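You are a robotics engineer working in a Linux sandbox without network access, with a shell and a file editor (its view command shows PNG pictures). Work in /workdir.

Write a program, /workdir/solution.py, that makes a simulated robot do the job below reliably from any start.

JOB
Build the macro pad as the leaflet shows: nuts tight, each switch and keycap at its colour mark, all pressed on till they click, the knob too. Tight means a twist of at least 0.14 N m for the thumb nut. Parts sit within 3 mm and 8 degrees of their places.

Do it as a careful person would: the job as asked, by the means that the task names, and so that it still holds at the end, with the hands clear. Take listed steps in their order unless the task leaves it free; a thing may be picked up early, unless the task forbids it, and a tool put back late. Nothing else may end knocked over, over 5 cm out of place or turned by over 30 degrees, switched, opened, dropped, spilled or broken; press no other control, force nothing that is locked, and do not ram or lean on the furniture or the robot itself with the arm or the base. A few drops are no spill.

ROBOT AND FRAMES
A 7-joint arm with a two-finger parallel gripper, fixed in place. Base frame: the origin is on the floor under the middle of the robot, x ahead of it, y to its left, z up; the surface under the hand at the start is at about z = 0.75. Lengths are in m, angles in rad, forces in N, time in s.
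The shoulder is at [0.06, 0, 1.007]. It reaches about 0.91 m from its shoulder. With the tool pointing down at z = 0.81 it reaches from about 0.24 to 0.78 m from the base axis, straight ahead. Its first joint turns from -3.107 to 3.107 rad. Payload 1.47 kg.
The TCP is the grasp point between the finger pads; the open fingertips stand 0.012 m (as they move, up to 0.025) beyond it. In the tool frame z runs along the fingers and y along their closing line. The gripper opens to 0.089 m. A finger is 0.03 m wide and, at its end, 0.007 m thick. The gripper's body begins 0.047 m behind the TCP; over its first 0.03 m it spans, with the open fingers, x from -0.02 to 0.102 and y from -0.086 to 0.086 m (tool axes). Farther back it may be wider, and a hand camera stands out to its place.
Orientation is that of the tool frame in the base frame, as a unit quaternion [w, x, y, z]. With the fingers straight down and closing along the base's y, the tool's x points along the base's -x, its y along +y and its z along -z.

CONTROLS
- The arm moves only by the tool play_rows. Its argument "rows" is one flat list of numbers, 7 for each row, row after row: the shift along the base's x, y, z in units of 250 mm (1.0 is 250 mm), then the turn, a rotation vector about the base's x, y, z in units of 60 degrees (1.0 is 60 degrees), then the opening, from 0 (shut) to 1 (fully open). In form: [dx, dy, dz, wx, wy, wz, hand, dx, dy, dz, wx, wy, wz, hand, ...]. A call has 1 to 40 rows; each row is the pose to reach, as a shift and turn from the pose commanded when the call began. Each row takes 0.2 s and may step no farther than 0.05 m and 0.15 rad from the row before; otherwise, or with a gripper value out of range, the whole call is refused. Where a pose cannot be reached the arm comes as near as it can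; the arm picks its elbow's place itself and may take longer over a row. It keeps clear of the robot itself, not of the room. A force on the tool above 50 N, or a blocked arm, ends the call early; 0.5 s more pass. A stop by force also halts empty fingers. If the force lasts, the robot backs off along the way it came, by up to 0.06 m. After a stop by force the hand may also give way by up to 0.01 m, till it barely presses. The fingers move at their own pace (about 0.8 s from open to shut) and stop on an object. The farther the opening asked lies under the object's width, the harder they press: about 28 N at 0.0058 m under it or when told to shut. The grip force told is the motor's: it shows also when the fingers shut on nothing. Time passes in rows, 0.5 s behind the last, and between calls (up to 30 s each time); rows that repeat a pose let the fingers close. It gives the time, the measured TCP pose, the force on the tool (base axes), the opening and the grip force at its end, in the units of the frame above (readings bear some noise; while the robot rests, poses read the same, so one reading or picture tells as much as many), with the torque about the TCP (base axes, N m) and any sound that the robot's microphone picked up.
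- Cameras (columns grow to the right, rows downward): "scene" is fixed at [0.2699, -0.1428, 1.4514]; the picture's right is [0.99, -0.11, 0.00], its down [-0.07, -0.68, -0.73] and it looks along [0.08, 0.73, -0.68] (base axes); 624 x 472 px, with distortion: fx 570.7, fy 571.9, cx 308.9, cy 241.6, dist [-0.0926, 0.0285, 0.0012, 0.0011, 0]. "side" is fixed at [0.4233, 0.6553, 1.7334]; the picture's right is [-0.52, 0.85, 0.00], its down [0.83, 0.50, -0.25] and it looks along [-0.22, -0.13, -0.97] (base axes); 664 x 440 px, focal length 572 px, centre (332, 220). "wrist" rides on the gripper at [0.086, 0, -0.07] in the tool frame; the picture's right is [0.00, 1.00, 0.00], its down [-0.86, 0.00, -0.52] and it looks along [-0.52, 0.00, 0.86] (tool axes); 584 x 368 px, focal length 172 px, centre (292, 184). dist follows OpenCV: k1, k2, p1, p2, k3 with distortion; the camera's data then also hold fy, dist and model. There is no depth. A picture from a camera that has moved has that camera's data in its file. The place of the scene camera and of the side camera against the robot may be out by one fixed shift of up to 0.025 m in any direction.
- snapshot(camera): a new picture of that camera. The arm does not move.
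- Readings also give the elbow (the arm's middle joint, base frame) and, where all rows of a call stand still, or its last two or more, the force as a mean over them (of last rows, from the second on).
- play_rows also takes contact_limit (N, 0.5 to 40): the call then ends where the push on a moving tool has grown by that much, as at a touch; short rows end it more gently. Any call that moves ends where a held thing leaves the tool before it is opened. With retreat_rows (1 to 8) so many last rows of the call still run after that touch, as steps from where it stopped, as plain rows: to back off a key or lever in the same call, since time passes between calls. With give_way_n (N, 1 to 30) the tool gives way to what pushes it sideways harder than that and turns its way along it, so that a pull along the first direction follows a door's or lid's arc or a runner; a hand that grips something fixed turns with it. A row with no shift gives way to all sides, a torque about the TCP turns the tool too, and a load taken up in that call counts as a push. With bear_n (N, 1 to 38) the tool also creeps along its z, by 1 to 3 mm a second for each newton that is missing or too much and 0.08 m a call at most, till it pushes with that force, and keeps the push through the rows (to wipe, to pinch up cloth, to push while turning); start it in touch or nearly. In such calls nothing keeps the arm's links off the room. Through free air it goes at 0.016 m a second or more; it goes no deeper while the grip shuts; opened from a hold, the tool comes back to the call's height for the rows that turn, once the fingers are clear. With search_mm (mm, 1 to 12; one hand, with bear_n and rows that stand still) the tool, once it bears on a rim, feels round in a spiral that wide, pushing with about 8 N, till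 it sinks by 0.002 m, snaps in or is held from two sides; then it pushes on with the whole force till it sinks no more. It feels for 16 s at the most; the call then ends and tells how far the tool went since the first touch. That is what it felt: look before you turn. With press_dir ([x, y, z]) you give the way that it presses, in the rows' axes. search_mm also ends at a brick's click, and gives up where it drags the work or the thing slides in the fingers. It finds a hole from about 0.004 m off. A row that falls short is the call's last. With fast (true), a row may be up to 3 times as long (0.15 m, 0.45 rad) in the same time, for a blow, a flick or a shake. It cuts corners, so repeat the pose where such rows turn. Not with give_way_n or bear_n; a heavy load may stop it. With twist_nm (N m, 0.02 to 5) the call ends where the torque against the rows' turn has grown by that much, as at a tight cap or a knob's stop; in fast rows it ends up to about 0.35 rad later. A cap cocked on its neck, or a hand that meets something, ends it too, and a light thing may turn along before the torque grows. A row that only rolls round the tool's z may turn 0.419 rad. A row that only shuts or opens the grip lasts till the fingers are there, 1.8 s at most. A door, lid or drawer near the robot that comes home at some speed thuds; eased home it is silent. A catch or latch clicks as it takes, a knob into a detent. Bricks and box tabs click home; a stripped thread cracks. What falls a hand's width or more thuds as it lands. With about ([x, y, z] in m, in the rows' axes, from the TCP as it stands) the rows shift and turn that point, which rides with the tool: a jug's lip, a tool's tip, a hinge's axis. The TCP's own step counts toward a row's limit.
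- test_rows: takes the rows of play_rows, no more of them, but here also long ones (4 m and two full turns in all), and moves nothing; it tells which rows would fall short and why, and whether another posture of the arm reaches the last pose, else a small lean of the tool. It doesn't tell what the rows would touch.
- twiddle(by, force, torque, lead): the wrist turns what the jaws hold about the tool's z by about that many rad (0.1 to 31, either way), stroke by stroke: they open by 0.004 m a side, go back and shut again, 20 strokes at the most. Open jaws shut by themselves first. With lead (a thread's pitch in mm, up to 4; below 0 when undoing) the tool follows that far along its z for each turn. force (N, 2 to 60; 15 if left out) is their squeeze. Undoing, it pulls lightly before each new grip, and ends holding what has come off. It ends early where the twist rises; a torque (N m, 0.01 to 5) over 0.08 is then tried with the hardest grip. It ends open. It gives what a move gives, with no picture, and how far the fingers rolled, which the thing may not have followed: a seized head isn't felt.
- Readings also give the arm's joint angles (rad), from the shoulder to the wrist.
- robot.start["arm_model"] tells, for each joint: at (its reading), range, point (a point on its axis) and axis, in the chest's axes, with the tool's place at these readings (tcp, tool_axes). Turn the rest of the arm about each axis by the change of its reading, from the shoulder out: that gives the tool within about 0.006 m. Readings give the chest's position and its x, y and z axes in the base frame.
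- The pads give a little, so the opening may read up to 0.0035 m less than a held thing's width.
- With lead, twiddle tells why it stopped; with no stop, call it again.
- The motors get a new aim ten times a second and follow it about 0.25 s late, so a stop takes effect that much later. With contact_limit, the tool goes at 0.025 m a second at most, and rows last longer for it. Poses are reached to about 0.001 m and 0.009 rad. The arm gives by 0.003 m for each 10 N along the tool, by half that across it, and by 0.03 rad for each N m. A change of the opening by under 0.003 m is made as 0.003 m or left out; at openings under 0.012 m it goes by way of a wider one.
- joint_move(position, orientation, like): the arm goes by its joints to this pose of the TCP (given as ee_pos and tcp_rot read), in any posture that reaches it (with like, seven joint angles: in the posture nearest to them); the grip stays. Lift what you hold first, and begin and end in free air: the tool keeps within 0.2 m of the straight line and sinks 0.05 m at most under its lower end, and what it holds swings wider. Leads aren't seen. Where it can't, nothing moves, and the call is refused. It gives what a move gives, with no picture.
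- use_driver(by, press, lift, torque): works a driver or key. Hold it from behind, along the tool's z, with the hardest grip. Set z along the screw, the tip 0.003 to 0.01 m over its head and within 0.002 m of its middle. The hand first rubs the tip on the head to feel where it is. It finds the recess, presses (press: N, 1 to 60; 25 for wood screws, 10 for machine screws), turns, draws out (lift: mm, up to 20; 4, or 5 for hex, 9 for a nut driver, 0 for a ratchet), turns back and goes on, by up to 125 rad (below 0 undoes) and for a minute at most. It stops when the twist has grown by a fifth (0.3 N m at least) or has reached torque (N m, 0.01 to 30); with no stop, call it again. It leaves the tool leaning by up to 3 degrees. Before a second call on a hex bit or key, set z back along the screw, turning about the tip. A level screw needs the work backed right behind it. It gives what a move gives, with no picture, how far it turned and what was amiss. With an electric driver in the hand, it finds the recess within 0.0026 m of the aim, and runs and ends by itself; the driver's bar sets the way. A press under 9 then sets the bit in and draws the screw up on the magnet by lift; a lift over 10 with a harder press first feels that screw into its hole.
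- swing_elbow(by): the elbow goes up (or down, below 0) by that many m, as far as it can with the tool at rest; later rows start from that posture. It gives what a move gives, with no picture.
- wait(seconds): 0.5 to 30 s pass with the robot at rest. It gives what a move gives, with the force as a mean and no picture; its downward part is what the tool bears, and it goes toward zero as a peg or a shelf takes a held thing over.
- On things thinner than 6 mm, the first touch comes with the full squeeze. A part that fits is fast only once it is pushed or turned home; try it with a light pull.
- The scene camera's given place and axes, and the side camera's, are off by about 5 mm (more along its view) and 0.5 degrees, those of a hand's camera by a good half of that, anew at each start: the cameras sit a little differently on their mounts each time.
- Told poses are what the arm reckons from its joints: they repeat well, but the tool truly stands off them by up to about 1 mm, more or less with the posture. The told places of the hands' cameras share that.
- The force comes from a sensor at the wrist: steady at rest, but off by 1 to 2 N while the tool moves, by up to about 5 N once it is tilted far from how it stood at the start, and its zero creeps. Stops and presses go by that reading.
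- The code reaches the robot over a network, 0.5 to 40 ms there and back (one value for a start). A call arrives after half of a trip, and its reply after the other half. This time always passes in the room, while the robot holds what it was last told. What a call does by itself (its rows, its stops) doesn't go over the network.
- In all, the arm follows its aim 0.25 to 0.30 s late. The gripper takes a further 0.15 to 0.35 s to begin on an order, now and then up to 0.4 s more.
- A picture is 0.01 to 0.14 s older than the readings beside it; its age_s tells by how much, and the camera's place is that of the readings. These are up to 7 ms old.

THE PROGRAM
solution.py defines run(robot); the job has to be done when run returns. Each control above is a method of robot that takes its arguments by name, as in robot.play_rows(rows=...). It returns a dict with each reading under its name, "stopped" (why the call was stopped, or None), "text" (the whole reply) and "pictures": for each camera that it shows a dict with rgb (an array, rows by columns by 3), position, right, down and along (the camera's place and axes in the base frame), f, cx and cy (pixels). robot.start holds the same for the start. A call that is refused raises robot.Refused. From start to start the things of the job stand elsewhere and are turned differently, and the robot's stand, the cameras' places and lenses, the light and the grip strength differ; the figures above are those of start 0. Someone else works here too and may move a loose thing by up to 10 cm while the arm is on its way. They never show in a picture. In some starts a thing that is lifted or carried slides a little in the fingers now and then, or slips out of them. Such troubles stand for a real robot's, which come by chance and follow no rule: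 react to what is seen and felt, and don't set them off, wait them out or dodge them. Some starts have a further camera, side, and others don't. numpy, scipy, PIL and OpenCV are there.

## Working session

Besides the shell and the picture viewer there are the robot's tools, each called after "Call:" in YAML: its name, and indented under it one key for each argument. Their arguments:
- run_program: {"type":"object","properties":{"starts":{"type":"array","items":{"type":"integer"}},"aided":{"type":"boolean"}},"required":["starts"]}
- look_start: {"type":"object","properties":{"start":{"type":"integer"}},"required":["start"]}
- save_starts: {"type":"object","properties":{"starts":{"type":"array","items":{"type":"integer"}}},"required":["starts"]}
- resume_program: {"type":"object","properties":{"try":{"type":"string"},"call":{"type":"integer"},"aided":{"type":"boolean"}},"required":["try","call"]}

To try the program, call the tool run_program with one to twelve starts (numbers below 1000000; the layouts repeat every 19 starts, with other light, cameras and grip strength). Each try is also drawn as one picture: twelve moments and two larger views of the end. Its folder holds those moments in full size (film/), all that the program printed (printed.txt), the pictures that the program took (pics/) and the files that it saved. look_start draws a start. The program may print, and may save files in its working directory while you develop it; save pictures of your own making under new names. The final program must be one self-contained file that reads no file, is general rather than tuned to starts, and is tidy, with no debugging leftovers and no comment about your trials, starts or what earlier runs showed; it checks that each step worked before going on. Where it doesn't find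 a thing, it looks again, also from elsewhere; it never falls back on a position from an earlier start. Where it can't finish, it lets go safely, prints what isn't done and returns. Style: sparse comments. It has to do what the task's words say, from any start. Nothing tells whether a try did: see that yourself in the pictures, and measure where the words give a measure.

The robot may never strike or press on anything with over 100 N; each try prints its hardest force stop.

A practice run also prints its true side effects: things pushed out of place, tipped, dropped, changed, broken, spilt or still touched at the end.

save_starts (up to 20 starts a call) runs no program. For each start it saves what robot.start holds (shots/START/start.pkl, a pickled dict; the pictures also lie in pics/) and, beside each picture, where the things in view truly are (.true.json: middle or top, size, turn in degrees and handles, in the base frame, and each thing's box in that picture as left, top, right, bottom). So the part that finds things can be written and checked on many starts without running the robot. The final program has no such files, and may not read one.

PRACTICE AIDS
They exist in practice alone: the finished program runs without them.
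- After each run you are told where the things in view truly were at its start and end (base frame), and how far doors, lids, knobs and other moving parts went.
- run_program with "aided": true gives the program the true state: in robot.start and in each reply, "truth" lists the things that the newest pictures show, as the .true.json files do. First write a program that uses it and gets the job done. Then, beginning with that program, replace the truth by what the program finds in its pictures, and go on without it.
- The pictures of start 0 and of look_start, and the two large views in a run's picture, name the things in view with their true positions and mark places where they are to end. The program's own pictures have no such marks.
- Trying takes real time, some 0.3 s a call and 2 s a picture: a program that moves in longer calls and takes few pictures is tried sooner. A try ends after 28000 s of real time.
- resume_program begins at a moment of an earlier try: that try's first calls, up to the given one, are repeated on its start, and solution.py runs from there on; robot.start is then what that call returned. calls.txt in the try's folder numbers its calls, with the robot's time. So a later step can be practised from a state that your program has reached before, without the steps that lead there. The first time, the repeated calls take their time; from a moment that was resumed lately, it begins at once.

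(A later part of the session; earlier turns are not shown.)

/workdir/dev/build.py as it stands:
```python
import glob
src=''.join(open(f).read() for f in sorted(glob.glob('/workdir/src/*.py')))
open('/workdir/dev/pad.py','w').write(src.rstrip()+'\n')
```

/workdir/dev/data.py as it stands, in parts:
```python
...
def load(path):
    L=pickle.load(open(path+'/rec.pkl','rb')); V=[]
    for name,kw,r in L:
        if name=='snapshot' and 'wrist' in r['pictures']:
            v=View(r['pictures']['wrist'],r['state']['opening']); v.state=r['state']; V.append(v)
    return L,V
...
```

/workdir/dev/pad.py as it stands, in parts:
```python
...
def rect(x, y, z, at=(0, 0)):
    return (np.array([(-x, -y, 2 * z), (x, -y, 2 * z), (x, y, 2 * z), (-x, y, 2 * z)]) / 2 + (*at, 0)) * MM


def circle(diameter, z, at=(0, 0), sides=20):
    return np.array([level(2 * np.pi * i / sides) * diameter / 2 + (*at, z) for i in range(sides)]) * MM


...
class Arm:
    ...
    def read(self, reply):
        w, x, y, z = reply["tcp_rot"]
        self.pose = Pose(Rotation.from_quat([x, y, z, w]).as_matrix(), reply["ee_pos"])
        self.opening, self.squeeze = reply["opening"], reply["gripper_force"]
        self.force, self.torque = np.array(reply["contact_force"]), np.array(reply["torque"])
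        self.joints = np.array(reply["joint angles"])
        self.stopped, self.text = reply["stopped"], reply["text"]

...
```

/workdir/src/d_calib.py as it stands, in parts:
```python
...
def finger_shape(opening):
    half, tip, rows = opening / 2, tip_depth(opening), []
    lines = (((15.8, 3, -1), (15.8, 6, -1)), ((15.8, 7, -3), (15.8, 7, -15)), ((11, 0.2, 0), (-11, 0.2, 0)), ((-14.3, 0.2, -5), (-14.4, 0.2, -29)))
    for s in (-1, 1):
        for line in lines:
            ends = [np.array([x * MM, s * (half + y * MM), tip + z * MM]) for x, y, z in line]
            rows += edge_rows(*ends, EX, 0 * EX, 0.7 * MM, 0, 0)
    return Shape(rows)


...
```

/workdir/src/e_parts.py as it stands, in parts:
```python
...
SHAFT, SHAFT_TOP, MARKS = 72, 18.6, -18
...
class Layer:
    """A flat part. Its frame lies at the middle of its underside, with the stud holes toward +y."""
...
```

```bash
cd /workdir; cat src/e_parts.py
```

```text
# ---------------------------------------------------------------- the parts (drawn in mm)

LENGTH, WIDTH = 232 * MM, 54 * MM
HOLES = np.array([(-101, 8, 0), (101, 8, 0)]) * MM
KEYS = [-72.5 + 22.5 * i for i in range(6)]
SHAFT, SHAFT_TOP, MARKS = 72, 18.6, -18
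BASE_HEIGHT, STUD_HEIGHT = 12 * MM, 17 * MM


class Kind:
    """A small part. Its frame lies at its middle; `width` is what the fingers close on."""

    def __init__(self, name, colour, shape, height, width, square):
        self.name, self.colour, self.square = name, colour, square
        self.height, self.width = height * MM, width * MM
        self.shape = shape.lowered(self.height / 2)
        self.hull = self.shape.points[::3].astype(float)


def keycap(colour):
    top = 10.9
    legends = {"red": [circle(6.8, top, sides=12)], "orange": [rect(6.6, 6.6, top)], "yellow": [circle(8.6, top, sides=4)],
               "green": [cross(9.6, 2.4, top)], "blue": [circle(9, top, sides=12), circle(4, top, sides=8)],
               "purple": [rect(8.6, 8.6, top), rect(4.4, 4.4, top)]}
    shape = loft([rect(17.5, 17.5, 0), rect(17.5, 17.5, 4.3), rect(13.4, 13.4, top)], 2.5, 0.3, 1)
    return Kind(colour + " keycap", colour, sum((decal(ring, 2) for ring in legends[colour]), shape), top, 17.6, True)


def switch(colour):
    foot = rect(13.6, 13.6, 0)
    body = [row for a, b in zip(foot, np.roll(foot, -1, 0)) for row in edge_rows(a, b, unit(unit(a + b) - 0.3 * UP), 0 * UP, 2.5 * MM, 0, 0)]
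    housing = loft([rect(15.5, 15.5, 4.8), rect(15.5, 15.5, 9.7), rect(12.6, 12.6, 11.6)], 2.5, 0.3, 1)
    return Kind(colour + " switch", colour, housing + Shape(body) + decal(cross(4.1, 1.3, 15.4), 2), 15.4, 15.6, True)


KEYCAPS, SWITCHES = {c: keycap(c) for c in COLOURS}, {c: switch(c) for c in COLOURS}
NUT = Kind("thumb nut", "brass", loft([circle(21.5, 0), circle(21.5, 10.6)], 3, 0.7, 1) + decal(circle(6.3, 10.6, sides=12), 2), 10.6, 21.8, False)
KNOB = Kind("knob", None, loft([circle(22, 0), circle(22, 15), circle(20.3, 16)], 3, 0.7, 0), 16, 22, False)


class Layer:
    """A flat part. Its frame lies at the middle of its underside, with the stud holes toward +y."""

    def __init__(self, name, thickness, rings=(), windows=()):
        self.name, self.thickness = name, thickness * MM
        self.details = Shape([row for hole in HOLES for row in decal(circle(6.7, thickness, hole[:2] / MM, 12), 2).rows])
        self.details = sum((decal(ring, 4) for ring in rings), self.details)
        self.shape = sum((decal(rect(*size, thickness), 5) for size in [(LENGTH / MM, WIDTH / MM), *windows]), self.details)


BOARD = Layer("circuit board", 1.6, [rect(11.9, 11.9, 4.7, (SHAFT, 0))])
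SPACER = Layer("spacer", 3.5, windows=[(171.8, 23.6)])
PLATE = Layer("switch plate", 1.5, [circle(7.7, 1.5, (SHAFT, 0), 12)] + [rect(14.8, 14.8, 1.5, (x, 0)) for x in KEYS]
              + [rect(16, 7, 1.5, (x, MARKS)) for x in KEYS])
LAYERS = (BOARD, SPACER, PLATE)
BASE_BLOCK = loft([rect(230.5, 53.2, z, (0, 0.35)) for z in (1, 12)], 5, 1)
STUDS = Shape([row for x, y, _ in HOLES / MM
               for row in loft([circle(4.4, 12, (x, y), 12), circle(4.4, 28.3, (x, y), 12), circle(3, 29.3, (x, y), 12)], 1.5, 0.3).rows])
MAT_OUTLINE = decal(rect(MAT_SIZE[0] / MM, MAT_SIZE[1] / MM, 0), 8)


# ---------------------------------------------------------------- finding them

def nearest_views(views, point, count):
    def merit(view):
        return float(lookup(view.free, view.project(point + 0.012 * np.r_[np.eye(3)[:2], -np.eye(3)[:2]])).mean()) / np.linalg.norm(view.camera.p - point)
    return [view for view in sorted(views, key=merit, reverse=True)[:count] if merit(view) > 0]


def overhead(views, grid, paint):
    """The weighted mean over the pictures of paint(view), seen from straight above."""
    total, weights = 0, 0
    for view in views:
        uv = view.project(grid)
        weight = (lookup(view.free, uv) > 0.99) / ((grid - view.camera.p) ** 2).sum(2) ** 2
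        total, weights = total + lookup(paint(view), uv) * weight, weights + weight
    return (total / np.maximum(weights, 1e-6)).astype(np.float32), weights > 0


def peaks(image, radius, count, floor):
    image, found = image.copy(), []
    while len(found) < count and image.max() > floor:
        row, column = np.unravel_index(image.argmax(), image.shape)
        found.append((row, column))
        cv2.circle(image, (int(column), int(row)), radius, -1e9, -1)
    return found


DESK = (-0.48, 0.48), (-0.18, 0.22)


def colour_spots(views, mat, colour, count):
    step = 2 * MM
    grid = plane_grid(mat.shifted(6 * MM * UP), *DESK, step)
    share, _ = overhead(views, grid, lambda view: colour_share(view, colour))
    core, wide = cv2.GaussianBlur(share, (0, 0), 2.2), cv2.GaussianBlur(share, (0, 0), 8)
    return [grid[spot] for spot in peaks(core - 1.4 * wide, 8, count, 0.07)]


def round_spots(views, mat, radius, heights, count):
    """Where the pictures agree on a level circle of that radius."""
    step, best, places = MM, 0, 0
    gx, gy = np.meshgrid(*[np.arange(-16, 17)] * 2)
    ring, angle = np.exp(-0.5 * (np.hypot(gx, gy) - radius / step) ** 2), 2 * np.arctan2(gy, gx)
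    for height in heights:
        grid = plane_grid(mat.shifted(height * UP), *DESK, step)
        total, weights = 0, 1e-6
        for view in views:
            rgb, seen = view.from_above(grid)
            grey = cv2.GaussianBlur(np.log(rgb.mean(2) + 30), (0, 0), 0.8)
            dx, dy = (cv2.Sobel(grey, -1, *order, ksize=1, scale=0.5) for order in ((1, 0), (0, 1)))
            norm = dx * dx + dy * dy + 0.015 ** 2
            weight = cv2.erode(seen.astype(np.float32), np.ones((9, 9))) / ((grid - view.camera.p) ** 2).sum(2) ** 2
            total, weights = total + np.array([dx * dx - dy * dy, 2 * dx * dy]) / norm * weight, weights + weight
        found = sum(correlate(part / weights, (ring * wave(angle) / ring.sum()).astype(np.float32)) for part, wave in zip(total, (np.cos, np.sin)))
        places, best = np.where((found > best)[..., None], grid, places), np.maximum(found, best)
    return [places[spot] for spot in peaks(best, 14, count, 0.08)]


def ground(mat, points):
    """The height of the mat, or of the desk beside it."""
    off = (abs(mat.local(points)[..., :2]) > np.array(MAT_SIZE[:2]) / 2).any(-1)
    return mat.p[2] - MAT_SIZE[2] * off


def fit_part(kind, views, near, mat, span=4 * MM):
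    """The best pose of a loose part near a point, and its score. It may stand, lean, or lie on its side or top."""
    spins = np.radians(np.arange(0, 90, 15)) if kind.square else [0.0]

    def floating(R, p):
        points = np.einsum("hij,nj->hni", R, kind.hull) + p[:, None]
        gap = (points[..., 2] - ground(mat, points)).min(1)
        return np.minimum(0.3, 30 * np.maximum(0, -gap - 2.5 * MM)) + np.minimum(0.1, 10 * np.maximum(0, gap - 3 * MM))

    def leaning(tilts, count, spins):
        return [turn(level(2 * np.pi * i / count) * tilt) @ turn(UP * (spin + 2 * np.pi * i / count)) for tilt in tilts for i in range(count) for spin in spins]

    families = [(leaning([0], 1, spins), 0.0, 0.0), (leaning([0.4], 6, spins[::2]), 0.25, 0.03), (leaning([1.0, 1.45], 12, [0.0]), 0.25, 0.06)]
    if kind.colour in COLOURS:
        families.append((leaning([np.pi], 1, spins), 0.1, 0.1))
    shifts = box_corners(*[(-span, 0, span)] * 2, (0,))
    results = []
    for turns, give, doubt in families:
        R = np.repeat(turns, len(shifts), 0)
        p = np.tile(shifts, (len(turns), 1)) + near
        points = np.einsum("hij,nj->hni", R, kind.hull) + p[:, None]
        p[:, 2] -= (points[..., 2] - ground(mat, points)).min(1)
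        spread = np.array([2.5 * MM, 2.5 * MM, 2 * MM, give, give, 0.2 * kind.square])
        pose = evolve(kind.shape, views, R, p, spread, kind.colour, floating, keep=12)[0]
        pose = refine(kind.shape, views, pose, FREE * (1, 1, 1, give > 0, give > 0, kind.square), reaches=(2, 1.5))
        results.append((score(kind.shape, views, pose, kind.colour) - doubt - floating(pose.R[None], pose.p[None])[0], pose))
    return max(results, key=lambda result: result[0])


def fit_mat(views, rough):
    shifts = box_corners(*[np.arange(-21, 22, 3) * MM] * 2, (0,))
    R = np.array([turn(UP * yaw) @ rough.R for yaw in np.radians(np.arange(-3, 3.1, 1))])
    pose = evolve(MAT_OUTLINE, views, np.repeat(R, len(shifts), 0), np.tile(shifts, (len(R), 1)) + rough.p, np.array([3, 3, 2, 0, 0, 10]) * MM)[0]
    return refine(MAT_OUTLINE, views, pose, FREE * (1, 1, 1, 0, 0, 1))


def find_parts(views, mat, wanted, taken=lambda point: False):
    """One pose for each of the wanted kinds that the pictures show, as (kind, pose) pairs."""
    options = []
    for colour in {kind.colour for kind in wanted}:
        spots = colour_spots(views, mat, colour, 6) if colour else round_spots(views, mat, 10.5 * MM, (16 * MM, 11 * MM), 24)
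        for spot in [spot for spot in spots if not taken(spot)][:4 if colour else 24]:
            near = nearest_views(views, spot, 4)
            for kind in {kind for kind in wanted if kind.colour == colour} if near else ():
                if colour or plainness(near, spot) > 0.6:
                    merit, pose = fit_part(kind, near, spot, mat)
                    options.append((merit, kind, pose))
    found, wanted = [], list(wanted)
    for merit, kind, pose in sorted(options, key=lambda option: (option[1] is KNOB, -option[0])):
        if kind in wanted and merit > 0.3 and not taken(pose.p) and all(np.linalg.norm(pose.p - other.p) > 0.013 for _, other in found):
            wanted.remove(kind)
            found.append((kind, pose))
    return found


def plainness(views, point):
    """The share of colourless pixels round a point."""
    patch = point + box_corners(*[np.linspace(-5, 5, 5) * MM] * 2, (0,))
    return float(np.mean([hue_sat(view.from_above(patch)[0][None])[1] < 0.3 for view in views]))


def on_layer(pose, points, margin=0.0):
    return (abs(pose.local(points)[..., :2]) < (LENGTH / 2 + margin, WIDTH / 2 + margin)).all(-1)


def whiteness(view):
    _, sat, value = hue_sat(view.rgb)
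    return ramp(sat, 0.3, 0.2) * ramp(value, 115, 150)


def layer_guesses(layer, views, mat):
    """Rough level poses of a layer, from its colours seen from above."""
    step, size = 3 * MM, 91
    frame = mat.shifted(9 * MM * UP)
    grid = plane_grid(frame, (-0.6, 0.6), (-0.25, 0.25), step)

    def bar(length, width, yaw, centre=(0, 0)):
        return bar_kernel(size, length, width, yaw, step, centre)

    def contrast(inner, outer):
        return inner / inner.sum() - outer / outer.sum()

    if layer is PLATE:
        images = [overhead(views, grid, lambda view: colour_share(view, colour))[0] for colour in COLOURS]
    else:
        images = [overhead(views, grid, whiteness if layer is SPACER else lambda view: colour_share(view, "board"))[0]]
    guesses = []
    for yaw in np.radians(np.arange(0, 360 if layer is PLATE else 180, 3)):
        if layer is PLATE:
            marks = [bar(0.016, 0.007, yaw, (x * MM, MARKS * MM)) for x in KEYS]
            kernels = [contrast(mark, bar(0.14, 0.03, yaw, (-0.016, -0.012)) - mark) / 6 for mark in marks]
        else:
            body = bar(LENGTH, WIDTH, yaw) - bar(0.172, 0.023, yaw) * (layer is SPACER)
            kernels = [contrast(body, bar(LENGTH + 0.02, WIDTH + 0.02, yaw) - body)]
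        fit = sum(correlate(image, kernel) for image, kernel in zip(images, kernels))
        spot = np.unravel_index(fit.argmax(), fit.shape)
        guesses.append((fit[spot], Pose.flat(*grid[spot], mat.yaw + yaw)))
    kept = []
    for _, pose in sorted(guesses, key=lambda guess: -guess[0]):
        if all(np.linalg.norm(pose.p - other.p) > 0.02 or abs(wrap(pose.yaw - other.yaw)) > 0.2 for other in kept):
            kept.append(pose)
    return kept[:2]


def fit_layer(layer, views, guess, spread=1.0):
    rng = np.random.default_rng(0)
    spread = spread * np.array([4 * MM, 4 * MM, 4 * MM, 0.15, 0.03, 0.02])
    steps = rng.normal(size=(300, 6)) * spread * rng.uniform(0, 1, (300, 1))
    R, p = guess.R @ turn(steps[:, 3:]), guess.p + steps[:, :3] @ guess.R.T
    pose = evolve(layer.shape, views, R, p, spread * 0.7, axes=guess.R, keep=16)[0]
    return refine(layer.shape, views, pose, FREE)


def either_way(layer, views, pose):
    """The pose or its half turn, whichever puts the holes where they show."""
    other = refine(layer.shape, views, pose @ Pose.flat(0, 0, 0, np.pi), FREE)
    return max((pose, other), key=lambda pose: score(layer.details, views, pose))


def find_layer(layer, views, mat):
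    results = []
    for guess in layer_guesses(layer, views, mat):
        near = nearest_views(views, guess.p, 5)
        pose = either_way(layer, near, fit_layer(layer, near, guess))
        results.append((score(layer.shape, near, pose), pose))
    return max(results, key=lambda result: result[0])


def find_base(views, mat, layers):
    """The block with the two studs: a bar of the layers' size that is none of them."""
    step = 2 * MM
    grid = plane_grid(mat.shifted(BASE_HEIGHT * UP), (-0.45, 0.45), (-0.2, 0.2), step)
    gx, gy = np.gradient(cv2.GaussianBlur(overhead(views, grid, lambda view: np.log(view.rgb.mean(2) + 30))[0], (0, 0), 0.7))[::-1]
    norm = gx * gx + gy * gy + 0.02 ** 2
    field = np.array([gx * gx - gy * gy, 2 * gx * gy]) / norm
    for pose in layers:
        field[:, on_layer(pose, grid, 8 * MM)] = 0
    guesses = []
    for yaw in np.radians(np.arange(-90, 90, 2)):
        ky, kx = np.gradient(cv2.GaussianBlur(bar_kernel(131, LENGTH, WIDTH, yaw, step), (0, 0), 0.8))
        fit = correlate(field[0], kx * kx - ky * ky) + correlate(field[1], 2 * kx * ky)
        fit[(abs(mat.local(grid)[..., :2]) > np.array(MAT_SIZE[:2]) / 2 - 0.02).any(2)] = 0
        guesses += [(fit[spot], Pose.flat(*grid[spot][:2], mat.p[2], mat.yaw + yaw)) for spot in peaks(fit, 15, 2, 0)]
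    results = []
    for _, guess in sorted(guesses, key=lambda guess: -guess[0])[:4]:
        near = nearest_views(views, guess.p, 6)
        pose = evolve(BASE_BLOCK, near, guess.R[None], guess.p[None], np.array([3, 3, 0, 0, 0, 15]) * MM, brood=16, keep=12)[0]
        pose = refine(BASE_BLOCK, near, pose, FLAT)
        results += [(score(BASE_BLOCK, near, pose) + score(STUDS, near, way), way) for way in (pose, pose @ Pose.flat(0, 0, 0, np.pi))]
    return max(results, key=lambda result: result[0])
```

```bash
cd /workdir; cat src/f_arm.py src/g_eyes.py; cat dev/harness.py dev/exp.py; cat solution.py
```

```text
# ---------------------------------------------------------------- arm

SHOULDER = np.array([0.06, 0.0, 1.007])
ARM_LENGTH, WRIST_DROP, WRIST_OFFSET = 0.6488, 0.247, 0.0756
FULL_OPEN = 0.089
MAX_ROLL = np.radians(155)


def azimuth(p):
    return heading(p - SHOULDER)


def tool_yaw(R):
    return heading(swing(R[:, 2], -UP) @ R[:, 0])


def wrist_roll(pose):
    return wrap(tool_yaw(pose.R) - azimuth(pose.p))


def spare_reach(pose):
    z = pose.R[:, 2]
    to_wrist = pose.p - WRIST_DROP * z - SHOULDER
    sideways = np.linalg.norm(to_wrist - z * (to_wrist @ z))
    return ARM_LENGTH - float(np.hypot(to_wrist @ z, sideways - WRIST_OFFSET))


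def reachable(pose, spare=0.008):
    return spare_reach(pose) > spare and abs(wrist_roll(pose)) < MAX_ROLL


def within_reach(pose, spare=0.012):
    """The pose, drawn toward the robot as far as the reach demands."""
    while spare_reach(pose) < spare:
        pose = pose.shifted(-0.003 * level(azimuth(pose.p)))
    return pose


def between(a, b, step, turn_step=0.13):
    """Poses from a to b; the wrist rolls the way that keeps it off its stop."""
    roll = wrist_roll(b) - wrist_roll(a) + wrap(azimuth(b.p) - azimuth(a.p))
    lean = np.arccos(np.clip(a.R[:, 2] @ b.R[:, 2], -1, 1))
    n = int(max(1, np.ceil(np.linalg.norm(b.p - a.p) / step), np.ceil((abs(roll) + lean) / turn_step)))
    poses = []
    for t in np.arange(1, n + 1) / n:
        z = unit((1 - t) * a.R[:, 2] + t * b.R[:, 2])
        poses.append(Pose(swing(-UP, z) @ pointing_down(tool_yaw(a.R) + t * roll), (1 - t) * a.p + t * b.p))
    return poses


class Arm:
    """Moves to absolute poses. `aim` is the commanded pose, `pose` the measured one."""

    def __init__(self, robot):
        self.robot = robot
        self.read(robot.start)
        self.aim, self.grip = self.pose, self.opening

    def read(self, reply):
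        w, x, y, z = reply["tcp_rot"]
        self.pose = Pose(Rotation.from_quat([x, y, z, w]).as_matrix(), reply["ee_pos"])
        self.opening, self.squeeze = reply["opening"], reply["gripper_force"]
        self.force, self.torque = np.array(reply["contact_force"]), np.array(reply["torque"])
        self.joints = np.array(reply["joint angles"])
        self.stopped, self.text = reply["stopped"], reply["text"]

    def call(self, control, **arguments):
        self.read(getattr(self.robot, control)(**arguments))
        self.aim = self.pose

    def play(self, poses, grip=None, **options):
        """Runs the poses as rows. False if the call was stopped."""
        self.grip = self.grip if grip is None else grip
        hand = float(np.clip(self.grip / FULL_OPEN, 0, 1))
        while poses:
            turns = [rotvec(pose.R @ self.aim.R.T) for pose in poses[:40]]
            n = next((i for i, w in enumerate(turns) if i and np.linalg.norm(w) > 2.7), len(turns))
            rows = [[*(pose.p - self.aim.p) / 0.25, *w / (np.pi / 3), hand] for pose, w in zip(poses[:n], turns)]
            self.read(self.robot.play_rows(rows=[float(v) for row in rows for v in row], **options))
            if self.stopped:
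                nearest = min([self.aim] + poses[:n], key=lambda pose: self.distance(pose))
                way = unit(poses[n - 1].p - self.aim.p)
                self.aim = nearest.shifted(way * (way @ (self.pose.p - nearest.p)))
                if self.distance(self.aim) > 0.003:
                    self.aim = self.pose
                return False
            self.aim, poses = poses[n - 1], poses[n:]
        if "bear_n" in options or "give_way_n" in options or self.distance(self.aim) > 0.006:
            self.aim = self.pose
        return True

    def distance(self, pose):
        return np.linalg.norm(pose.p - self.pose.p) + 0.1 * np.linalg.norm(rotvec(pose.R @ self.pose.R.T))

    def move(self, *targets, step=0.04, grip=None, rest=0, **options):
        poses = [self.aim]
        for target in targets:
            poses += between(poses[-1], target, step)
        return self.play(poses[1:] + poses[-1:] * rest, grip, **options)

    def fly(self, *targets, step=0.04, grip=None, rest=1):
        """A move through free air, after which the aim is drawn toward the reading."""
        done = self.move(*targets, step=step, grip=grip, rest=rest)
        slip = rotvec(self.pose.R @ self.aim.R.T)
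        self.aim = Pose(turn(0.3 * slip) @ self.aim.R, self.aim.p + 0.3 * (self.pose.p - self.aim.p))
        return done

    def set_grip(self, width):
        self.play([self.aim], width)

    def unwind(self, pose):
        """Goes to the pose in the plain elbow-up posture."""
        like = [azimuth(pose.p), 0.3, 0.0, 1.8, 0.0, 1.1, -wrist_roll(pose)]
        x, y, z, w = Rotation.from_matrix(pose.R).as_quat()
        try:
            self.call("joint_move", position=pose.p.tolist(), orientation=[float(v) for v in (w, x, y, z)], like=[float(v) for v in like])
        except self.robot.Refused:
            pass
        self.fly(pose)




# ---------------------------------------------------------------- looking round

DESK_HEIGHT = 0.75


class Stuck(Exception):
    pass


class Station:
    """The arm and its camera at the mat."""

    def __init__(self, robot):
        self.robot, self.arm = robot, Arm(robot)
        self.mount, self.gain = Pose(np.eye(3), np.zeros(3)), np.ones(3)
        self.mat = None

    def adopt(self, view, masked=True):
        view.camera, view.rgb, view.cache = view.told @ self.mount, (view.raw * self.gain).astype(np.float32), {}
        view.free[2:-2, 2:-2] = 1
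        if masked:
            view.hide_gripper()
        return view

    def look(self, masked=True):
        return self.adopt(View(self.robot.snapshot(camera="wrist")["pictures"]["wrist"], self.arm.opening), masked)

    def over(self, point, yaw, height):
        """The tool pose that puts the camera straight over a point, with the TCP that high over the mat."""
        spot = point - level(yaw) * CAMERA_IN_TOOL.p[0]
        return within_reach(Pose(pointing_down(yaw), (*spot[:2], self.mat.p[2] + height)))

    def sweep(self):
        """Pictures of the whole mat, going out with the camera one way and coming back with it the other way."""
        views = []
        for yaw, stops in ((np.pi, (0.2, 0.06, -0.08, -0.22, -0.36)), (0, (-0.2, -0.06, 0.08, 0.22, 0.36))):
            for x in stops:
                self.arm.fly(self.over(self.mat.at((x, -0.02, 0)), self.mat.yaw + yaw, 0.135))
                views.append(self.look())
        return views

    def get_bearings(self):
        arm, z = self.arm, DESK_HEIGHT + MAT_SIZE[2]
        views = [View(self.robot.start["pictures"]["scene"]), self.adopt(View(self.robot.start["pictures"]["wrist"], arm.opening))]
        self.mat, merit = find_mat(views, z)
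        arm.unwind(self.over(self.mat.at((0.1, -0.02, 0)), self.mat.yaw + np.pi, 0.24))
        views = self.sweep()
        fingers = []
        for opening in (FULL_OPEN, 0.04):
            arm.fly(self.over(self.mat.at((0.22, -0.03, 0)), self.mat.yaw, 0.09), grip=opening, rest=4)
            fingers.append(self.look(masked=False))
        self.mount = calibrate(views, fingers, self.mat.shifted(-3 * MM * UP))
        patch = plane_grid(self.mat, (-0.05, 0.3), (-0.1, 0.04), 4 * MM)
        self.gain = 100 / np.median(np.concatenate([rgb[seen] for rgb, seen in (view.from_above(patch) for view in views)]), 0)
        views = [self.adopt(view) for view in views]
        self.mat = fit_mat(views, self.mat)
        return views
import sys,pickle,os; sys.path.insert(0,'/workdir/dev')
from pad import *
from rec import Rec
np.set_printoptions(precision=2,suppress=True,linewidth=170)
def begin(robot,verbose=False):
    sys.stdout=open('out.txt','w',buffering=1); return Rec(robot,verbose)
def mm(a): return np.round(np.asarray(a)*1000,1)
def show(p): return f"{mm(p.p)} r{np.degrees(rotvec(p.R)).round(2)}"
def checkpoint(job,name):
    d={k:v for k,v in job.__dict__.items() if k not in('robot','arm')}
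    for v in d.get('views',()): v.cache={}
    n=job.robot.n+getattr(job.robot,'n0',0) if 'n0' in job.robot.__dict__ else job.robot.n
    pickle.dump((d,job.arm.aim,job.arm.grip,n),open(f'ck_{name}.pkl','wb')); print('CHECKPOINT',name,'call',n)
def restore(job,path):
    d,job.arm.aim,job.arm.grip,n=pickle.load(open('/workdir/runs/'+path,'rb')); job.__dict__.update(d); job.robot.n=n
from harness import *
def settle(arm,target,tol=0.0004,tries=4,log=False):
    for i in range(tries):
        e=target.p-arm.pose.p; w=rotvec(target.R@arm.pose.R.T)
        if log: print('     settle',mm(e),np.degrees(w))
        if np.linalg.norm(e[:2])+0.1*abs(w[2])<tol: break
        arm.play([Pose(turn(w)@arm.aim.R,arm.aim.p+e)]*2)
def pick_layer(job,layer,pose,x=0.0,below=0.004):
    arm=job.arm
    yaw=pose.yaw+np.pi*(abs(wrap(pose.yaw-job.base.yaw))<np.pi/2)
    C=[]
    for d in(0.06,0.0):
        arm.fly(job.over(pose.p+level(yaw)*(0.086-d+0.02),yaw,0.08),grip=0.066); C.append(job.look())
    pose=refine(layer.shape,C,pose,FREE); print(layer.name,show(pose),score(layer.shape,C,pose))
    g=Pose(pointing_down(pose.yaw+np.pi*(abs(wrap(pose.yaw-yaw))>1)),pose.at((x,0,0))+UP*(tip_depth(0.054)-below))
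    arm.fly(g.shifted(0.02*UP)); arm.move(g,step=0.005,contact_limit=4,rest=1); arm.set_grip(0.04); print('grip',arm.opening,arm.squeeze,arm.force)
    held=arm.pose.inverse()@pose
    arm.fly(g.shifted(0.05*UP),step=0.015)
    return held
def in_hand(job,layer,held):
    v=job.look(); p=job.arm.pose@held
    p=refine(layer.shape,[v],p,FREE); h=job.arm.pose.inverse()@p
    print('in hand',show(held.inverse()@h),round(score(layer.shape,[v],p),2)); return h
def feel_in(job,held,mouth,hover,depth,pins,clear,spread,limit=2.5,tries=5):
    arm=job.arm; rng=np.random.default_rng(1); E=rng.normal(size=(1500,3))*spread; w=np.ones(len(E))
    def passes(e):
        d=E-e; return np.prod([1/(1+np.exp(np.minimum(30,(np.hypot(d[:,0],d[:,1]+d[:,2]*x)-clear)/0.00012))) for x in pins],0)
    for i in range(tries):
        e=np.zeros(3) if i==0 else max(E[:300],key=lambda e:passes(e)@w)
        t=mouth@Pose.flat(e[0],e[1],hover,e[2])@held.inverse()
        arm.move(t,step=0.005,rest=1); settle(arm,t,0.0005,2)
        arm.move(arm.aim.shifted(-(hover+depth)*UP),step=0.0015,contact_limit=limit)
        p=mouth.inverse()@arm.pose@held
        print('  try',i,mm(e[:2]),'->',show(p),arm.force,arm.torque,bool(arm.stopped))
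        if p.p[2]<-0.6*depth: return True
        w*=1-0.9*passes(np.r_[p.p[:2],p.yaw])
        arm.move(arm.aim.shifted((hover-p.p[2])*UP),step=0.004)
def place_layer(job,layer,held,seat,top):
    arm=job.arm; mouth=job.base.shifted(top*UP)
    t=mouth.shifted(0.005*UP)@held.inverse()
    arm.fly(t.shifted(0.025*UP),t,step=0.025); held=in_hand(job,layer,held)
    feel_in(job,held,mouth,0.003,top-seat-0.004,(-0.101,0.101),0.0009,(0.0007,0.0006,0.002))
    arm.set_grip(0.062); arm.fly(arm.aim.shifted(0.04*UP),step=0.01); v=job.look()
    print(layer.name,'placed',show(job.base.inverse()@fit_layer(layer,[v],job.base.shifted(seat*UP),0.5)))
def close_look(job,kind,pose,yaw):
    arm=job.arm; C=[]
    for d,h in((0.0,0.055),(0.045,0.05)):
        arm.fly(job.over(pose.p+level(yaw)*d,yaw,h),grip=kind.width+0.012); C.append(job.look())
    s,p=fit_part(kind,C,pose.p,job.mat,0.002); p=refine(kind.shape,C,p,FREE*(1,1,1,p.tilt>0,p.tilt>0,kind.square))
    print(kind.name,round(s,2),show(p)); return p
def pick_small(job,kind,pose,yaw,tip,off=0.0):
    arm=job.arm
    if kind.square: yaw+=wrap(pose.yaw-yaw,np.pi/2)
    arm.fly(Pose(arm.aim.R,(*arm.aim.p[:2],0.85)),job.over(pose.p,yaw,0.09))
    pose=close_look(job,kind,pose,yaw)
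    if kind.square: yaw+=wrap(pose.yaw-yaw,np.pi/2)
    g=Pose(pointing_down(yaw),pose.p-level(yaw)*off+UP*(tip_depth(kind.width)+tip-kind.height/2))
    arm.fly(g.shifted(0.02*UP)); arm.move(g,step=0.005,contact_limit=4,rest=1); arm.set_grip(kind.width-0.008); print('grip',arm.opening,arm.squeeze,arm.force)
    held=arm.pose.inverse()@Pose(turn(UP*yaw),pose.p); held.p[1]=0
    arm.fly(g.shifted(0.05*UP),step=0.015)
    return held
def in_hand_small(job,kind,held):
    v=job.look(); p=job.arm.pose@held
    p=refine(kind.shape,[v],p,np.array([0.002,0.0007,0.001,0.0,0.05,0.0]),axes=job.arm.pose.R); h=job.arm.pose.inverse()@p
    print('in hand',show(held.inverse()@h),round(score(kind.shape,[v],p,kind.colour),2)); return h
def extra(arm): return [l[:110] for l in arm.text.split('\n') if not l.startswith(('ee_','tcp','chest','elbow','contact','torque','time','opening','gripper','joint','mean'))]
import sys; sys.path.insert(0,'/workdir/dev')
from exp import *
def run(robot):
    robot=begin(robot); job=Station(robot); arm=job.arm; restore(job,'013_start31/ck_f.pkl'); robot.n=179; arm.aim=arm.pose; arm.grip=0
    try:
        mouth,held,base=job.mouth,job.held,job.base
        def st(t):
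            p=mouth.inverse()@arm.pose@held; print(t,mm(p.p),round(np.degrees(p.yaw)),arm.force,arm.torque,arm.opening,arm.squeeze,extra(arm))
        st('start'); c=arm.pose.p+0.002*UP; tot=0
        for j in range(4):
            arm.set_grip(0.026); arm.move(Pose(pointing_down(azimuth(c)+2.5),c)); st('back'); arm.set_grip(0); st('regrip'); job.look()
            for i in range(8):
                a=arm.aim; arm.play([Pose(turn(-UP*0.1*k)@a.R,a.p) for k in range(1,7)]); tot+=0.6; st(f'{np.degrees(tot):.0f}')
            if arm.torque[2]>0.3: break
        arm.set_grip(0.026); st('open'); job.look()
    finally: robot.save()
```

View /workdir/start0/pics/000_scene.png

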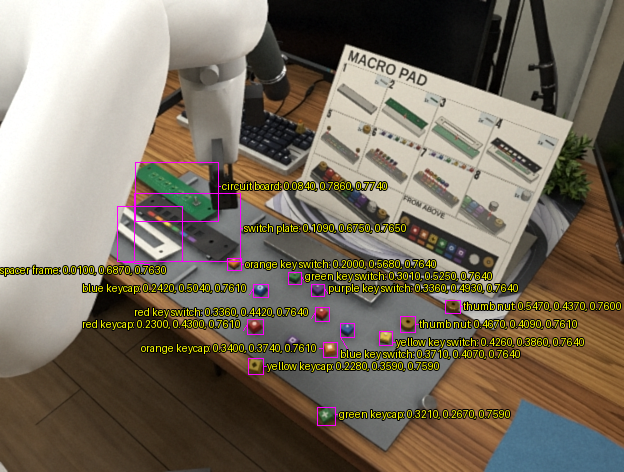

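```bash
cd /workdir; cat dev/rec.py dev/data.py dev/out.sh dev/last.py dev/mont.py dev/t_all.py dev/t_cal.py; ls runs; ls runs/018_start31; ls shots/12 shots/12/pics; python3 -c "
import json;d=json.load(open('shots/12/pics/000_scene.true.json'));print(json.dumps(d)[:2500])"
```

```text
import pickle,sys,time,numpy as np
class Rec:
    """dev wrapper: records every call"""
    def __init__(s,robot,verbose=False):
        s.r=robot; s.start=robot.start; s.Refused=robot.Refused; s.log=[('start',{},robot.start)]; s.n=0; s.verbose=verbose; s.last=robot.start
    def __getattr__(s,name):
        def f(**kw):
            s.n+=1
            r=getattr(s.r,name)(**kw)
            if name=='snapshot': r['state']={k:v for k,v in s.last.items() if k not in('pictures','truth')}
            elif 'ee_pos' in r: s.last=r
            s.log.append((name,{k:v for k,v in kw.items() if k!='rows'},r))
            if name!='snapshot' and 'ee_pos' in r:
                std=('time','ee_pos','tcp_rot','contact_force','torque','opening','gripper_force','joint','elbow','chest')
                extra=[l for l in r['text'].split('\n') if not l.startswith(std)]
                extra=[l for l in extra if not l.startswith(("mean force","joints allow"))]
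                extra=[l[:75] for l in extra]
                if s.verbose or extra:
                    print(f"  #{s.n} t{r['time']} {name}",{k:v for k,v in kw.items() if k not in('rows','position','orientation','like')},r['ee_pos'],'F',r['contact_force'],'T',r['torque'][2],'o',r['opening'],r['gripper_force'],' | '.join(e[:150] for e in extra),flush=True)
            elif name!='snapshot': print('  #',s.n,name,r['text'])
            return r
        return f
    def save(s): pickle.dump(s.log,open('rec.pkl','wb'))
import sys,pickle,json,glob,time; sys.path.insert(0,'/workdir/dev')
from pad import *
from mont import mont
np.set_printoptions(precision=3,suppress=True,linewidth=160)
STARTS=[0,1,2,3,4,5,8,9,10,12,13,15,18]
def truth(i): return json.load(open(f'/workdir/shots/{i%19}/pics/000_side.true.json'))['things']
def load(path):
    L=pickle.load(open(path+'/rec.pkl','rb')); V=[]
    for name,kw,r in L:
        if name=='snapshot' and 'wrist' in r['pictures']:
            v=View(r['pictures']['wrist'],r['state']['opening']); v.state=r['state']; V.append(v)
    return L,V
def survey(i):
    L,V=load(glob.glob(f'/workdir/runs/00[67]_start{i}')[0])
    for v in V: v.hide_gripper()
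    return L,V
CAL=pickle.load(open('/workdir/dev/cal.pkl','rb'))
def gain_of(V,mat):
    g=plane_grid(mat,(-0.05,0.3),(-0.1,0.04),0.004)
    px=np.concatenate([(lambda r,s:r[s])(*v.from_above(g)) for v in V]); return 100/np.median(px,0)
def ready(i):
    L,V=survey(i); mat=Pose(*CAL[i][:2]); m=Pose(*CAL[i][2:])
    for v in V: v.camera=v.told@m
    g=gain_of(V[:10],mat)
    for v in V:
        v.rgb=(v.raw*g).astype(np.float32); v.free[2:-2,2:-2]=1; v.hide_gripper()
    return mat,V,m,g
def closeups():
    mat,_,m,g=ready(12); V=[]
    for r in pickle.load(open('/workdir/runs/005_start12/log.pkl','rb')):
        v=View(r['pictures']['wrist'],0.0889); v.camera=v.told@m; v.rgb=(v.raw*g).astype(np.float32); v.hide_gripper(); V.append(v)
    return V
def crop(v,c,half=35,S=5,shapes=(),gamma=1.0):
    u=v.project(np.array(c)); x0,y0=(u-half).round().astype(int)
    big=np.pad(v.rgb,((300,300),(300,300),(0,0)))
    if not(-300<x0<584+300-2*half and -300<y0<368+300-2*half): return np.zeros((2*half*S,2*half*S,3),np.uint8)
    im=cv2.resize(np.clip(255*(big[y0+300:y0+300+2*half,x0+300:x0+300+2*half]*1.2/255)**gamma,0,255).astype(np.uint8),None,fx=S,fy=S,interpolation=cv2.INTER_CUBIC)
    for sh,pose in shapes:
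        uv,n,w,o=(a[0] for a in sh.seen(v,pose.R[None],pose.p[None]))
        for p,k in zip(uv[w>0],o[w>0]): cv2.circle(im,tuple(int(t) for t in ((p-[x0,y0]+0.5)*S).round()),1,(0,255,255) if k else (255,0,255),-1)
    return im
d=${1:-$(ls -d /workdir/runs/* | tail -1)}; grep -v 'the force on the tool changed' $d/out.txt | cut -c1-${2:-200}; grep -A12 Traceback $d/printed.txt
from data import *
d=sys.argv[1] if sys.argv[1]!='-' else sorted(glob.glob('/workdir/runs/*'))[-1]
L,V=load(d); ids=eval(sys.argv[2]) if sys.argv[2]!='-' else range(len(V)); x0,y0,x1,y1=eval(sys.argv[5]) if len(sys.argv)>5 else (0,0,584,368)
mont([np.clip(255*(V[i].raw[y0:y1,x0:x1]/255)**0.75,0,255).astype(np.uint8) for i in ids],'/workdir/v/m.png',int(sys.argv[3]),float(sys.argv[4]),[i%len(V) for i in ids])
import sys,pickle,numpy as np,cv2
def pics(path):
    L=pickle.load(open(path,'rb'))
    return [list(r['pictures'].values())[0] for r in L]
def mont(ims,out,cols=3,scale=1.0,labels=None):
    ims=[cv2.resize(np.ascontiguousarray(i),None,fx=scale,fy=scale,interpolation=cv2.INTER_CUBIC) for i in ims]
    h=max(i.shape[0] for i in ims); w=max(i.shape[1] for i in ims)
    rows=(len(ims)+cols-1)//cols
    M=np.zeros((rows*h,cols*w,3),np.uint8)
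    for k,i in enumerate(ims):
        if i.ndim==2: i=np.dstack([i]*3)
        i=i.copy()
        if labels: cv2.putText(i,str(labels[k]),(3,14),0,0.5,(255,0,255),1)
        M[(k//cols)*h:(k//cols)*h+i.shape[0],(k%cols)*w:(k%cols)*w+i.shape[1]]=i
    cv2.imwrite(out,M[...,::-1])
if __name__=='__main__':
    P=pics(sys.argv[1]); ids=eval(sys.argv[2]); cols=int(sys.argv[3]); sc=float(sys.argv[4])
    crop=eval(sys.argv[5]) if len(sys.argv)>5 else (0,0,9999,9999)
    mont([P[i]['rgb'][crop[1]:crop[3],crop[0]:crop[2]] for i in ids],'/workdir/v/m.png',cols,sc,list(ids))
from data import *
ALL=list(KEYCAPS.values())+list(SWITCHES.values())+[NUT,NUT,KNOB]
f=lambda a:str(np.round(np.array(a)*1000).astype(int)).replace('  ',' ').replace('[ ','[')
for i in [int(a) for a in sys.argv[1:]] or STARTS:
    mat,V,m,g=ready(i); V=V[:10]; t=time.time(); mat=fit_mat(V,mat); T=truth(i); s=f'S{i} matz {mat.p[2]*1000:.1f}'; Ls=[]
    for l,nm in zip(LAYERS,('circuit','spacer','switch plate')):
        sc,p=find_layer(l,V,mat); tt=[x for x in T if x['name'].startswith(nm)][0]; c=p.at([0,0,tt['size'][2]/2])
        s+=f" | {nm[:3]} {sc:.2f} {f(c-tt['centre'])} y{wrap(np.degrees(p.yaw)-tt['yaw'],360):.1f} t{np.degrees(p.tilt):.0f}/{tt['tilt']}"
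        if sc>0.4: Ls.append(p)
        if l is PLATE: plate=p
    t1=time.time(); sc,b=find_base(V,mat,Ls); s+=f" | base {sc:.2f} {f(mat.local(b.p))} y{np.degrees(wrap(b.yaw-mat.yaw)):.1f}"
    t2=time.time(); P=find_parts(V,mat,ALL,lambda q:any((abs(o.local(q)[:2])<(0.116,0.027)).all() for o in(plate,b)))
    print(s,f'{t1-t:.1f} {t2-t1:.1f} {time.time()-t2:.1f}s'); s='    '; dz=[]
    for k in set(ALL):
        if sum(a is k for a,_ in P)<ALL.count(k): s+=' MISSING '+k.name
    for k,p in P:
        c=[x for x in T if x['name'].replace('key switch','switch')==k.name]
        if not c: s+=f" {k.name} @{f(mat.local(p.p))} t{np.degrees(p.tilt):.0f}"; continue
        tt=min(c,key=lambda x:np.linalg.norm(p.p-x['centre'])); d=p.p-tt['centre']; dz.append(d)
        if np.linalg.norm(d)>0.003 or abs(np.degrees(p.tilt)-tt['tilt'])>6: s+=f" BAD {k.name} {f(d)} t{np.degrees(p.tilt):.0f}/{tt['tilt']}"
    print(s,'med',np.median(dz,0)*1000,flush=True)
from data import *
out={}
for i in STARTS:
    L,V=survey(i); mat,sc=find_mat(V[:10:2],0.756)
    F=[View(r['pictures']['wrist'],r['state']['opening']) for n,k,r in L if n=='snapshot'][10:12]
    fr=mat.shifted(-0.003*UP)
    t=time.time(); m=calibrate(V[:10],F,fr)
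    print(i,CAMERA_IN_TOOL.R@m.p*1000,np.degrees(rotvec(m.R)),round(time.time()-t,1))
    out[i]=(mat.R,mat.p,m.R,m.p)
pickle.dump(out,open('/workdir/dev/cal.pkl','wb'))
002_start12
003_start12
004_start12
005_start12
006_start5
007_start0
007_start1
007_start10
007_start12
007_start13
007_start15
007_start18
007_start2
007_start3
007_start4
007_start8
007_start9
008_start12
009_start12
010_start12
011_start12
012_start31
012_start50
013_start31
014_start31
015_start31
016_start31
017_start31
018_start31
calls.txt
film
film.png
out.txt
pics
printed.txt
rec.pkl
solution.py
shots/12:
pics
start.pkl

shots/12/pics:
000_scene.json
000_scene.png
000_scene.true.json
000_side.json
000_side.png
000_side.true.json
000_wrist.json
000_wrist.png
000_wrist.true.json
{"time_s": 0.0, "things": [{"name": "circuit board", "centre": [0.269, 0.615, 0.773], "size": [0.232, 0.054, 0.019], "yaw": -45.0, "tilt": 0, "foot_top_z": [0.764, 0.783], "box": [258, 177, 333, 242]}, {"name": "spacer frame", "centre": [0.15, 0.52, 0.766], "size": [0.232, 0.054, 0.004], "yaw": 142.0, "tilt": 0, "foot_top_z": [0.764, 0.768], "box": [178, 190, 258, 259]}, {"name": "switch plate", "centre": [0.215, 0.569, 0.765], "size": [0.232, 0.054, 0.002], "yaw": -45.0, "tilt": 0, "foot_top_z": [0.764, 0.766], "box": [231, 185, 296, 251]}, {"name": "thumb nut", "centre": [0.583, 0.299, 0.761], "size": [0.022, 0.022, 0.011], "yaw": 148.0, "tilt": 0, "foot_top_z": [0.756, 0.767], "box": [415, 357, 432, 374]}, {"name": "thumb nut", "centre": [0.677, 0.298, 0.76], "size": [0.022, 0.022, 0.011], "yaw": 150.0, "tilt": 28, "foot_top_z": [0.749, 0.771], "box": [482, 374, 500, 391]}, {"name": "red key switch", "centre": [0.428, 0.32, 0.764], "size": [0.016, 0.016, 0.016], "yaw": -132.0, "tilt": 0, "foot_top_z": [0.756, 0.772], "box":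 [316, 322, 329, 336]}, {"name": "orange key switch", "centre": [0.336, 0.442, 0.764], "size": [0.016, 0.016, 0.016], "yaw": -45.0, "tilt": 0, "foot_top_z": [0.756, 0.772], "box": [287, 262, 300, 273]}, {"name": "yellow key switch", "centre": [0.513, 0.265, 0.764], "size": [0.016, 0.016, 0.016], "yaw": -45.0, "tilt": 0, "foot_top_z": [0.756, 0.772], "box": [361, 362, 376, 377]}, {"name": "green key switch", "centre": [0.373, 0.456, 0.764], "size": [0.016, 0.016, 0.016], "yaw": 52.0, "tilt": 0, "foot_top_z": [0.756, 0.772], "box": [311, 261, 323, 273]}, {"name": "blue key switch", "centre": [0.501, 0.298, 0.764], "size": [0.016, 0.016, 0.016], "yaw": 65.0, "tilt": 0, "foot_top_z": [0.756, 0.772], "box": [358, 343, 375, 359]}, {"name": "purple key switch", "centre": [0.372, 0.375, 0.764], "size": [0.016, 0.016, 0.016], "yaw": 125.0, "tilt": 0, "foot_top_z": [0.756, 0.772], "box": [294, 291, 305, 303]}, {"name": "red keycap", "centre": [0.322, 0.357, 0.761], "size": [0.018, 0.018, 0.011], "yaw": -45.0, "tilt": 0, "foot_top_z": [0.756, 0.767], "box": [259, 291, 273, 305]}, {"name": "orange keycap", "centre": [0.438, 0.241, 0.761], "size": [0.018, 0.018, 0.011], "yaw": 100.0, "tilt": 0, "foot_top_z": [0.756, 0.767], "box": [304, 362, 318, 376]}, {"name": "yellow keycap", "centre": [0.302, 0.302, 0.761], "size": [0.018, 0.018, 0.011], "yaw": 3.0, "tilt": 0, "foot_top_z": [0.756, 0.767], "box": [232, 312, 248, 325]}, {"name": "green keycap",
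```

```bash
cd /workdir; python3 - <<'E'
import re
s=open('src/d_calib.py').read()
s=s.replace("lines = (((15.8, 3, -1), (15.8, 6, -1)), ((15.8, 7, -3), (15.8, 7, -15)), ((11, 0.2, 0), (-11, 0.2, 0)), ((-14.3, 0.2, -5), (-14.4, 0.2, -29)))",
"lines = (((15.8, 3, -2), (15.8, 6, -2)), ((15.8, 7, -4), (15.8, 7, -16)), ((11, 0.2, -1), (-11, 0.2, -1)), ((-14.3, 0.2, -6), (-14.4, 0.2, -30)))")
open('src/d_calib.py','w').write(s)
s=open('src/e_parts.py').read()
s=s.replace('Layer("circuit board", 1.6, [rect(11.9, 11.9, 4.7,','Layer("circuit board", 2, [rect(11.9, 11.9, 5.1,').replace('Layer("spacer", 3.5,','Layer("spacer", 4,')
s=s.replace('Layer("switch plate", 1.5, [circle(7.7, 1.5, (SHAFT, 0), 12)] + [rect(14.8, 14.8, 1.5, (x, 0))','Layer("switch plate", 2, [circle(7.7, 2, (SHAFT, 0), 12)] + [rect(14.8, 14.8, 2, (x, 0))').replace('rect(16, 7, 1.5,','rect(16, 7, 2,')
open('src/e_parts.py','w').write(s)
E
python3 dev/build.py; cd dev; python3 t_cal.py; python3 t_all.py 5 18 12 0
```

```text
0 [-1.85   2.129  1.633] [0.043 0.284 0.043] 1.5
1 [-0.893  2.731  1.988] [-0.115 -0.434  0.212] 1.4
2 [ 3.732  0.056 -6.226] [0.451 0.102 0.008] 1.2
3 [ 1.141 -1.018 -1.186] [-0.114 -0.005  0.183] 1.2
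4 [-1.669 -1.402  1.991] [ 0.333  0.299 -0.046] 1.1
5 [0.411 0.673 0.9  ] [ 0.241 -0.064  0.215] 1.2
8 [ 1.461 -0.561  2.191] [-0.171  0.152 -0.283] 1.2
9 [ 0.013 -1.332 -3.802] [-0.282 -0.042  0.028] 1.4
10 [-1.326 -1.305 -2.556] [-0.004  0.094  0.093] 1.2
12 [-0.054 -2.026  0.349] [ 0.075  0.319 -0.127] 1.2
13 [ 2.05  -0.857 -5.67 ] [-0.154 -0.471  0.18 ] 1.5
15 [ 0.704 -1.134  0.865] [ 0.359 -0.251 -0.327] 1.3
18 [-0.988  0.669 -3.42 ] [ 0.116 -0.049  0.111] 1.3
S5 matz 754.8 | cir 0.76 [-1 0 -2] y0.5 t3/1 | spa 0.86 [-1 0 -1] y-0.3 t2/0 | swi 0.53 [0 0 -1] y0.2 t1/0 | base 0.75 [60 85 0] y0.1 4.3 1.3 8.5s
     purple keycap @[117 -93  7] t0 knob @[297 -121  10] t0 med [-0.714  0.63   0.39 ]
S18 matz 755.8 | cir 0.75 [1 0 -1] y0.2 t3/3 | spa 0.90 [1 0 0] y0.0 t1/0 | swi 0.60 [2 0 0] y-0.5 t0/0 | base 0.54 [61 91 0] y0.4 4.4 1.4 9.3s
     purple keycap @[125 -75  6] t0 knob @[329 42  9] t0 med [ 1.073 -0.514  0.517]
S12 matz 755.7 | cir 0.78 [0 1 0] y0.3 t1/0 | spa 0.88 [0 0 0] y0.1 t1/0 | swi 0.60 [1 1 0] y0.1 t0/0 | base 0.81 [60 85 0] y0.0 4.2 1.4 8.6s
     purple keycap @[96 -135  3] t57 knob @[315 -7  9] t0 med [0.029 1.015 0.436]
S0 matz 754.8 | cir 0.66 [3 -3 -5] y1.0 t1/2 | spa 0.84 [1 0 0] y0.3 t12/12 | swi 0.55 [1 0 -2] y0.0 t1/0 | base 0.77 [60 85 0] y0.0 4.3 1.4 8.3s
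     BAD yellow keycap [0 0 0] t0/25 purple keycap @[125 -75  6] t0 BAD green keycap [0 0 -1] t0/17 knob @[339 -40  5] t15 med [-0.178  0.438 -0.539]
```

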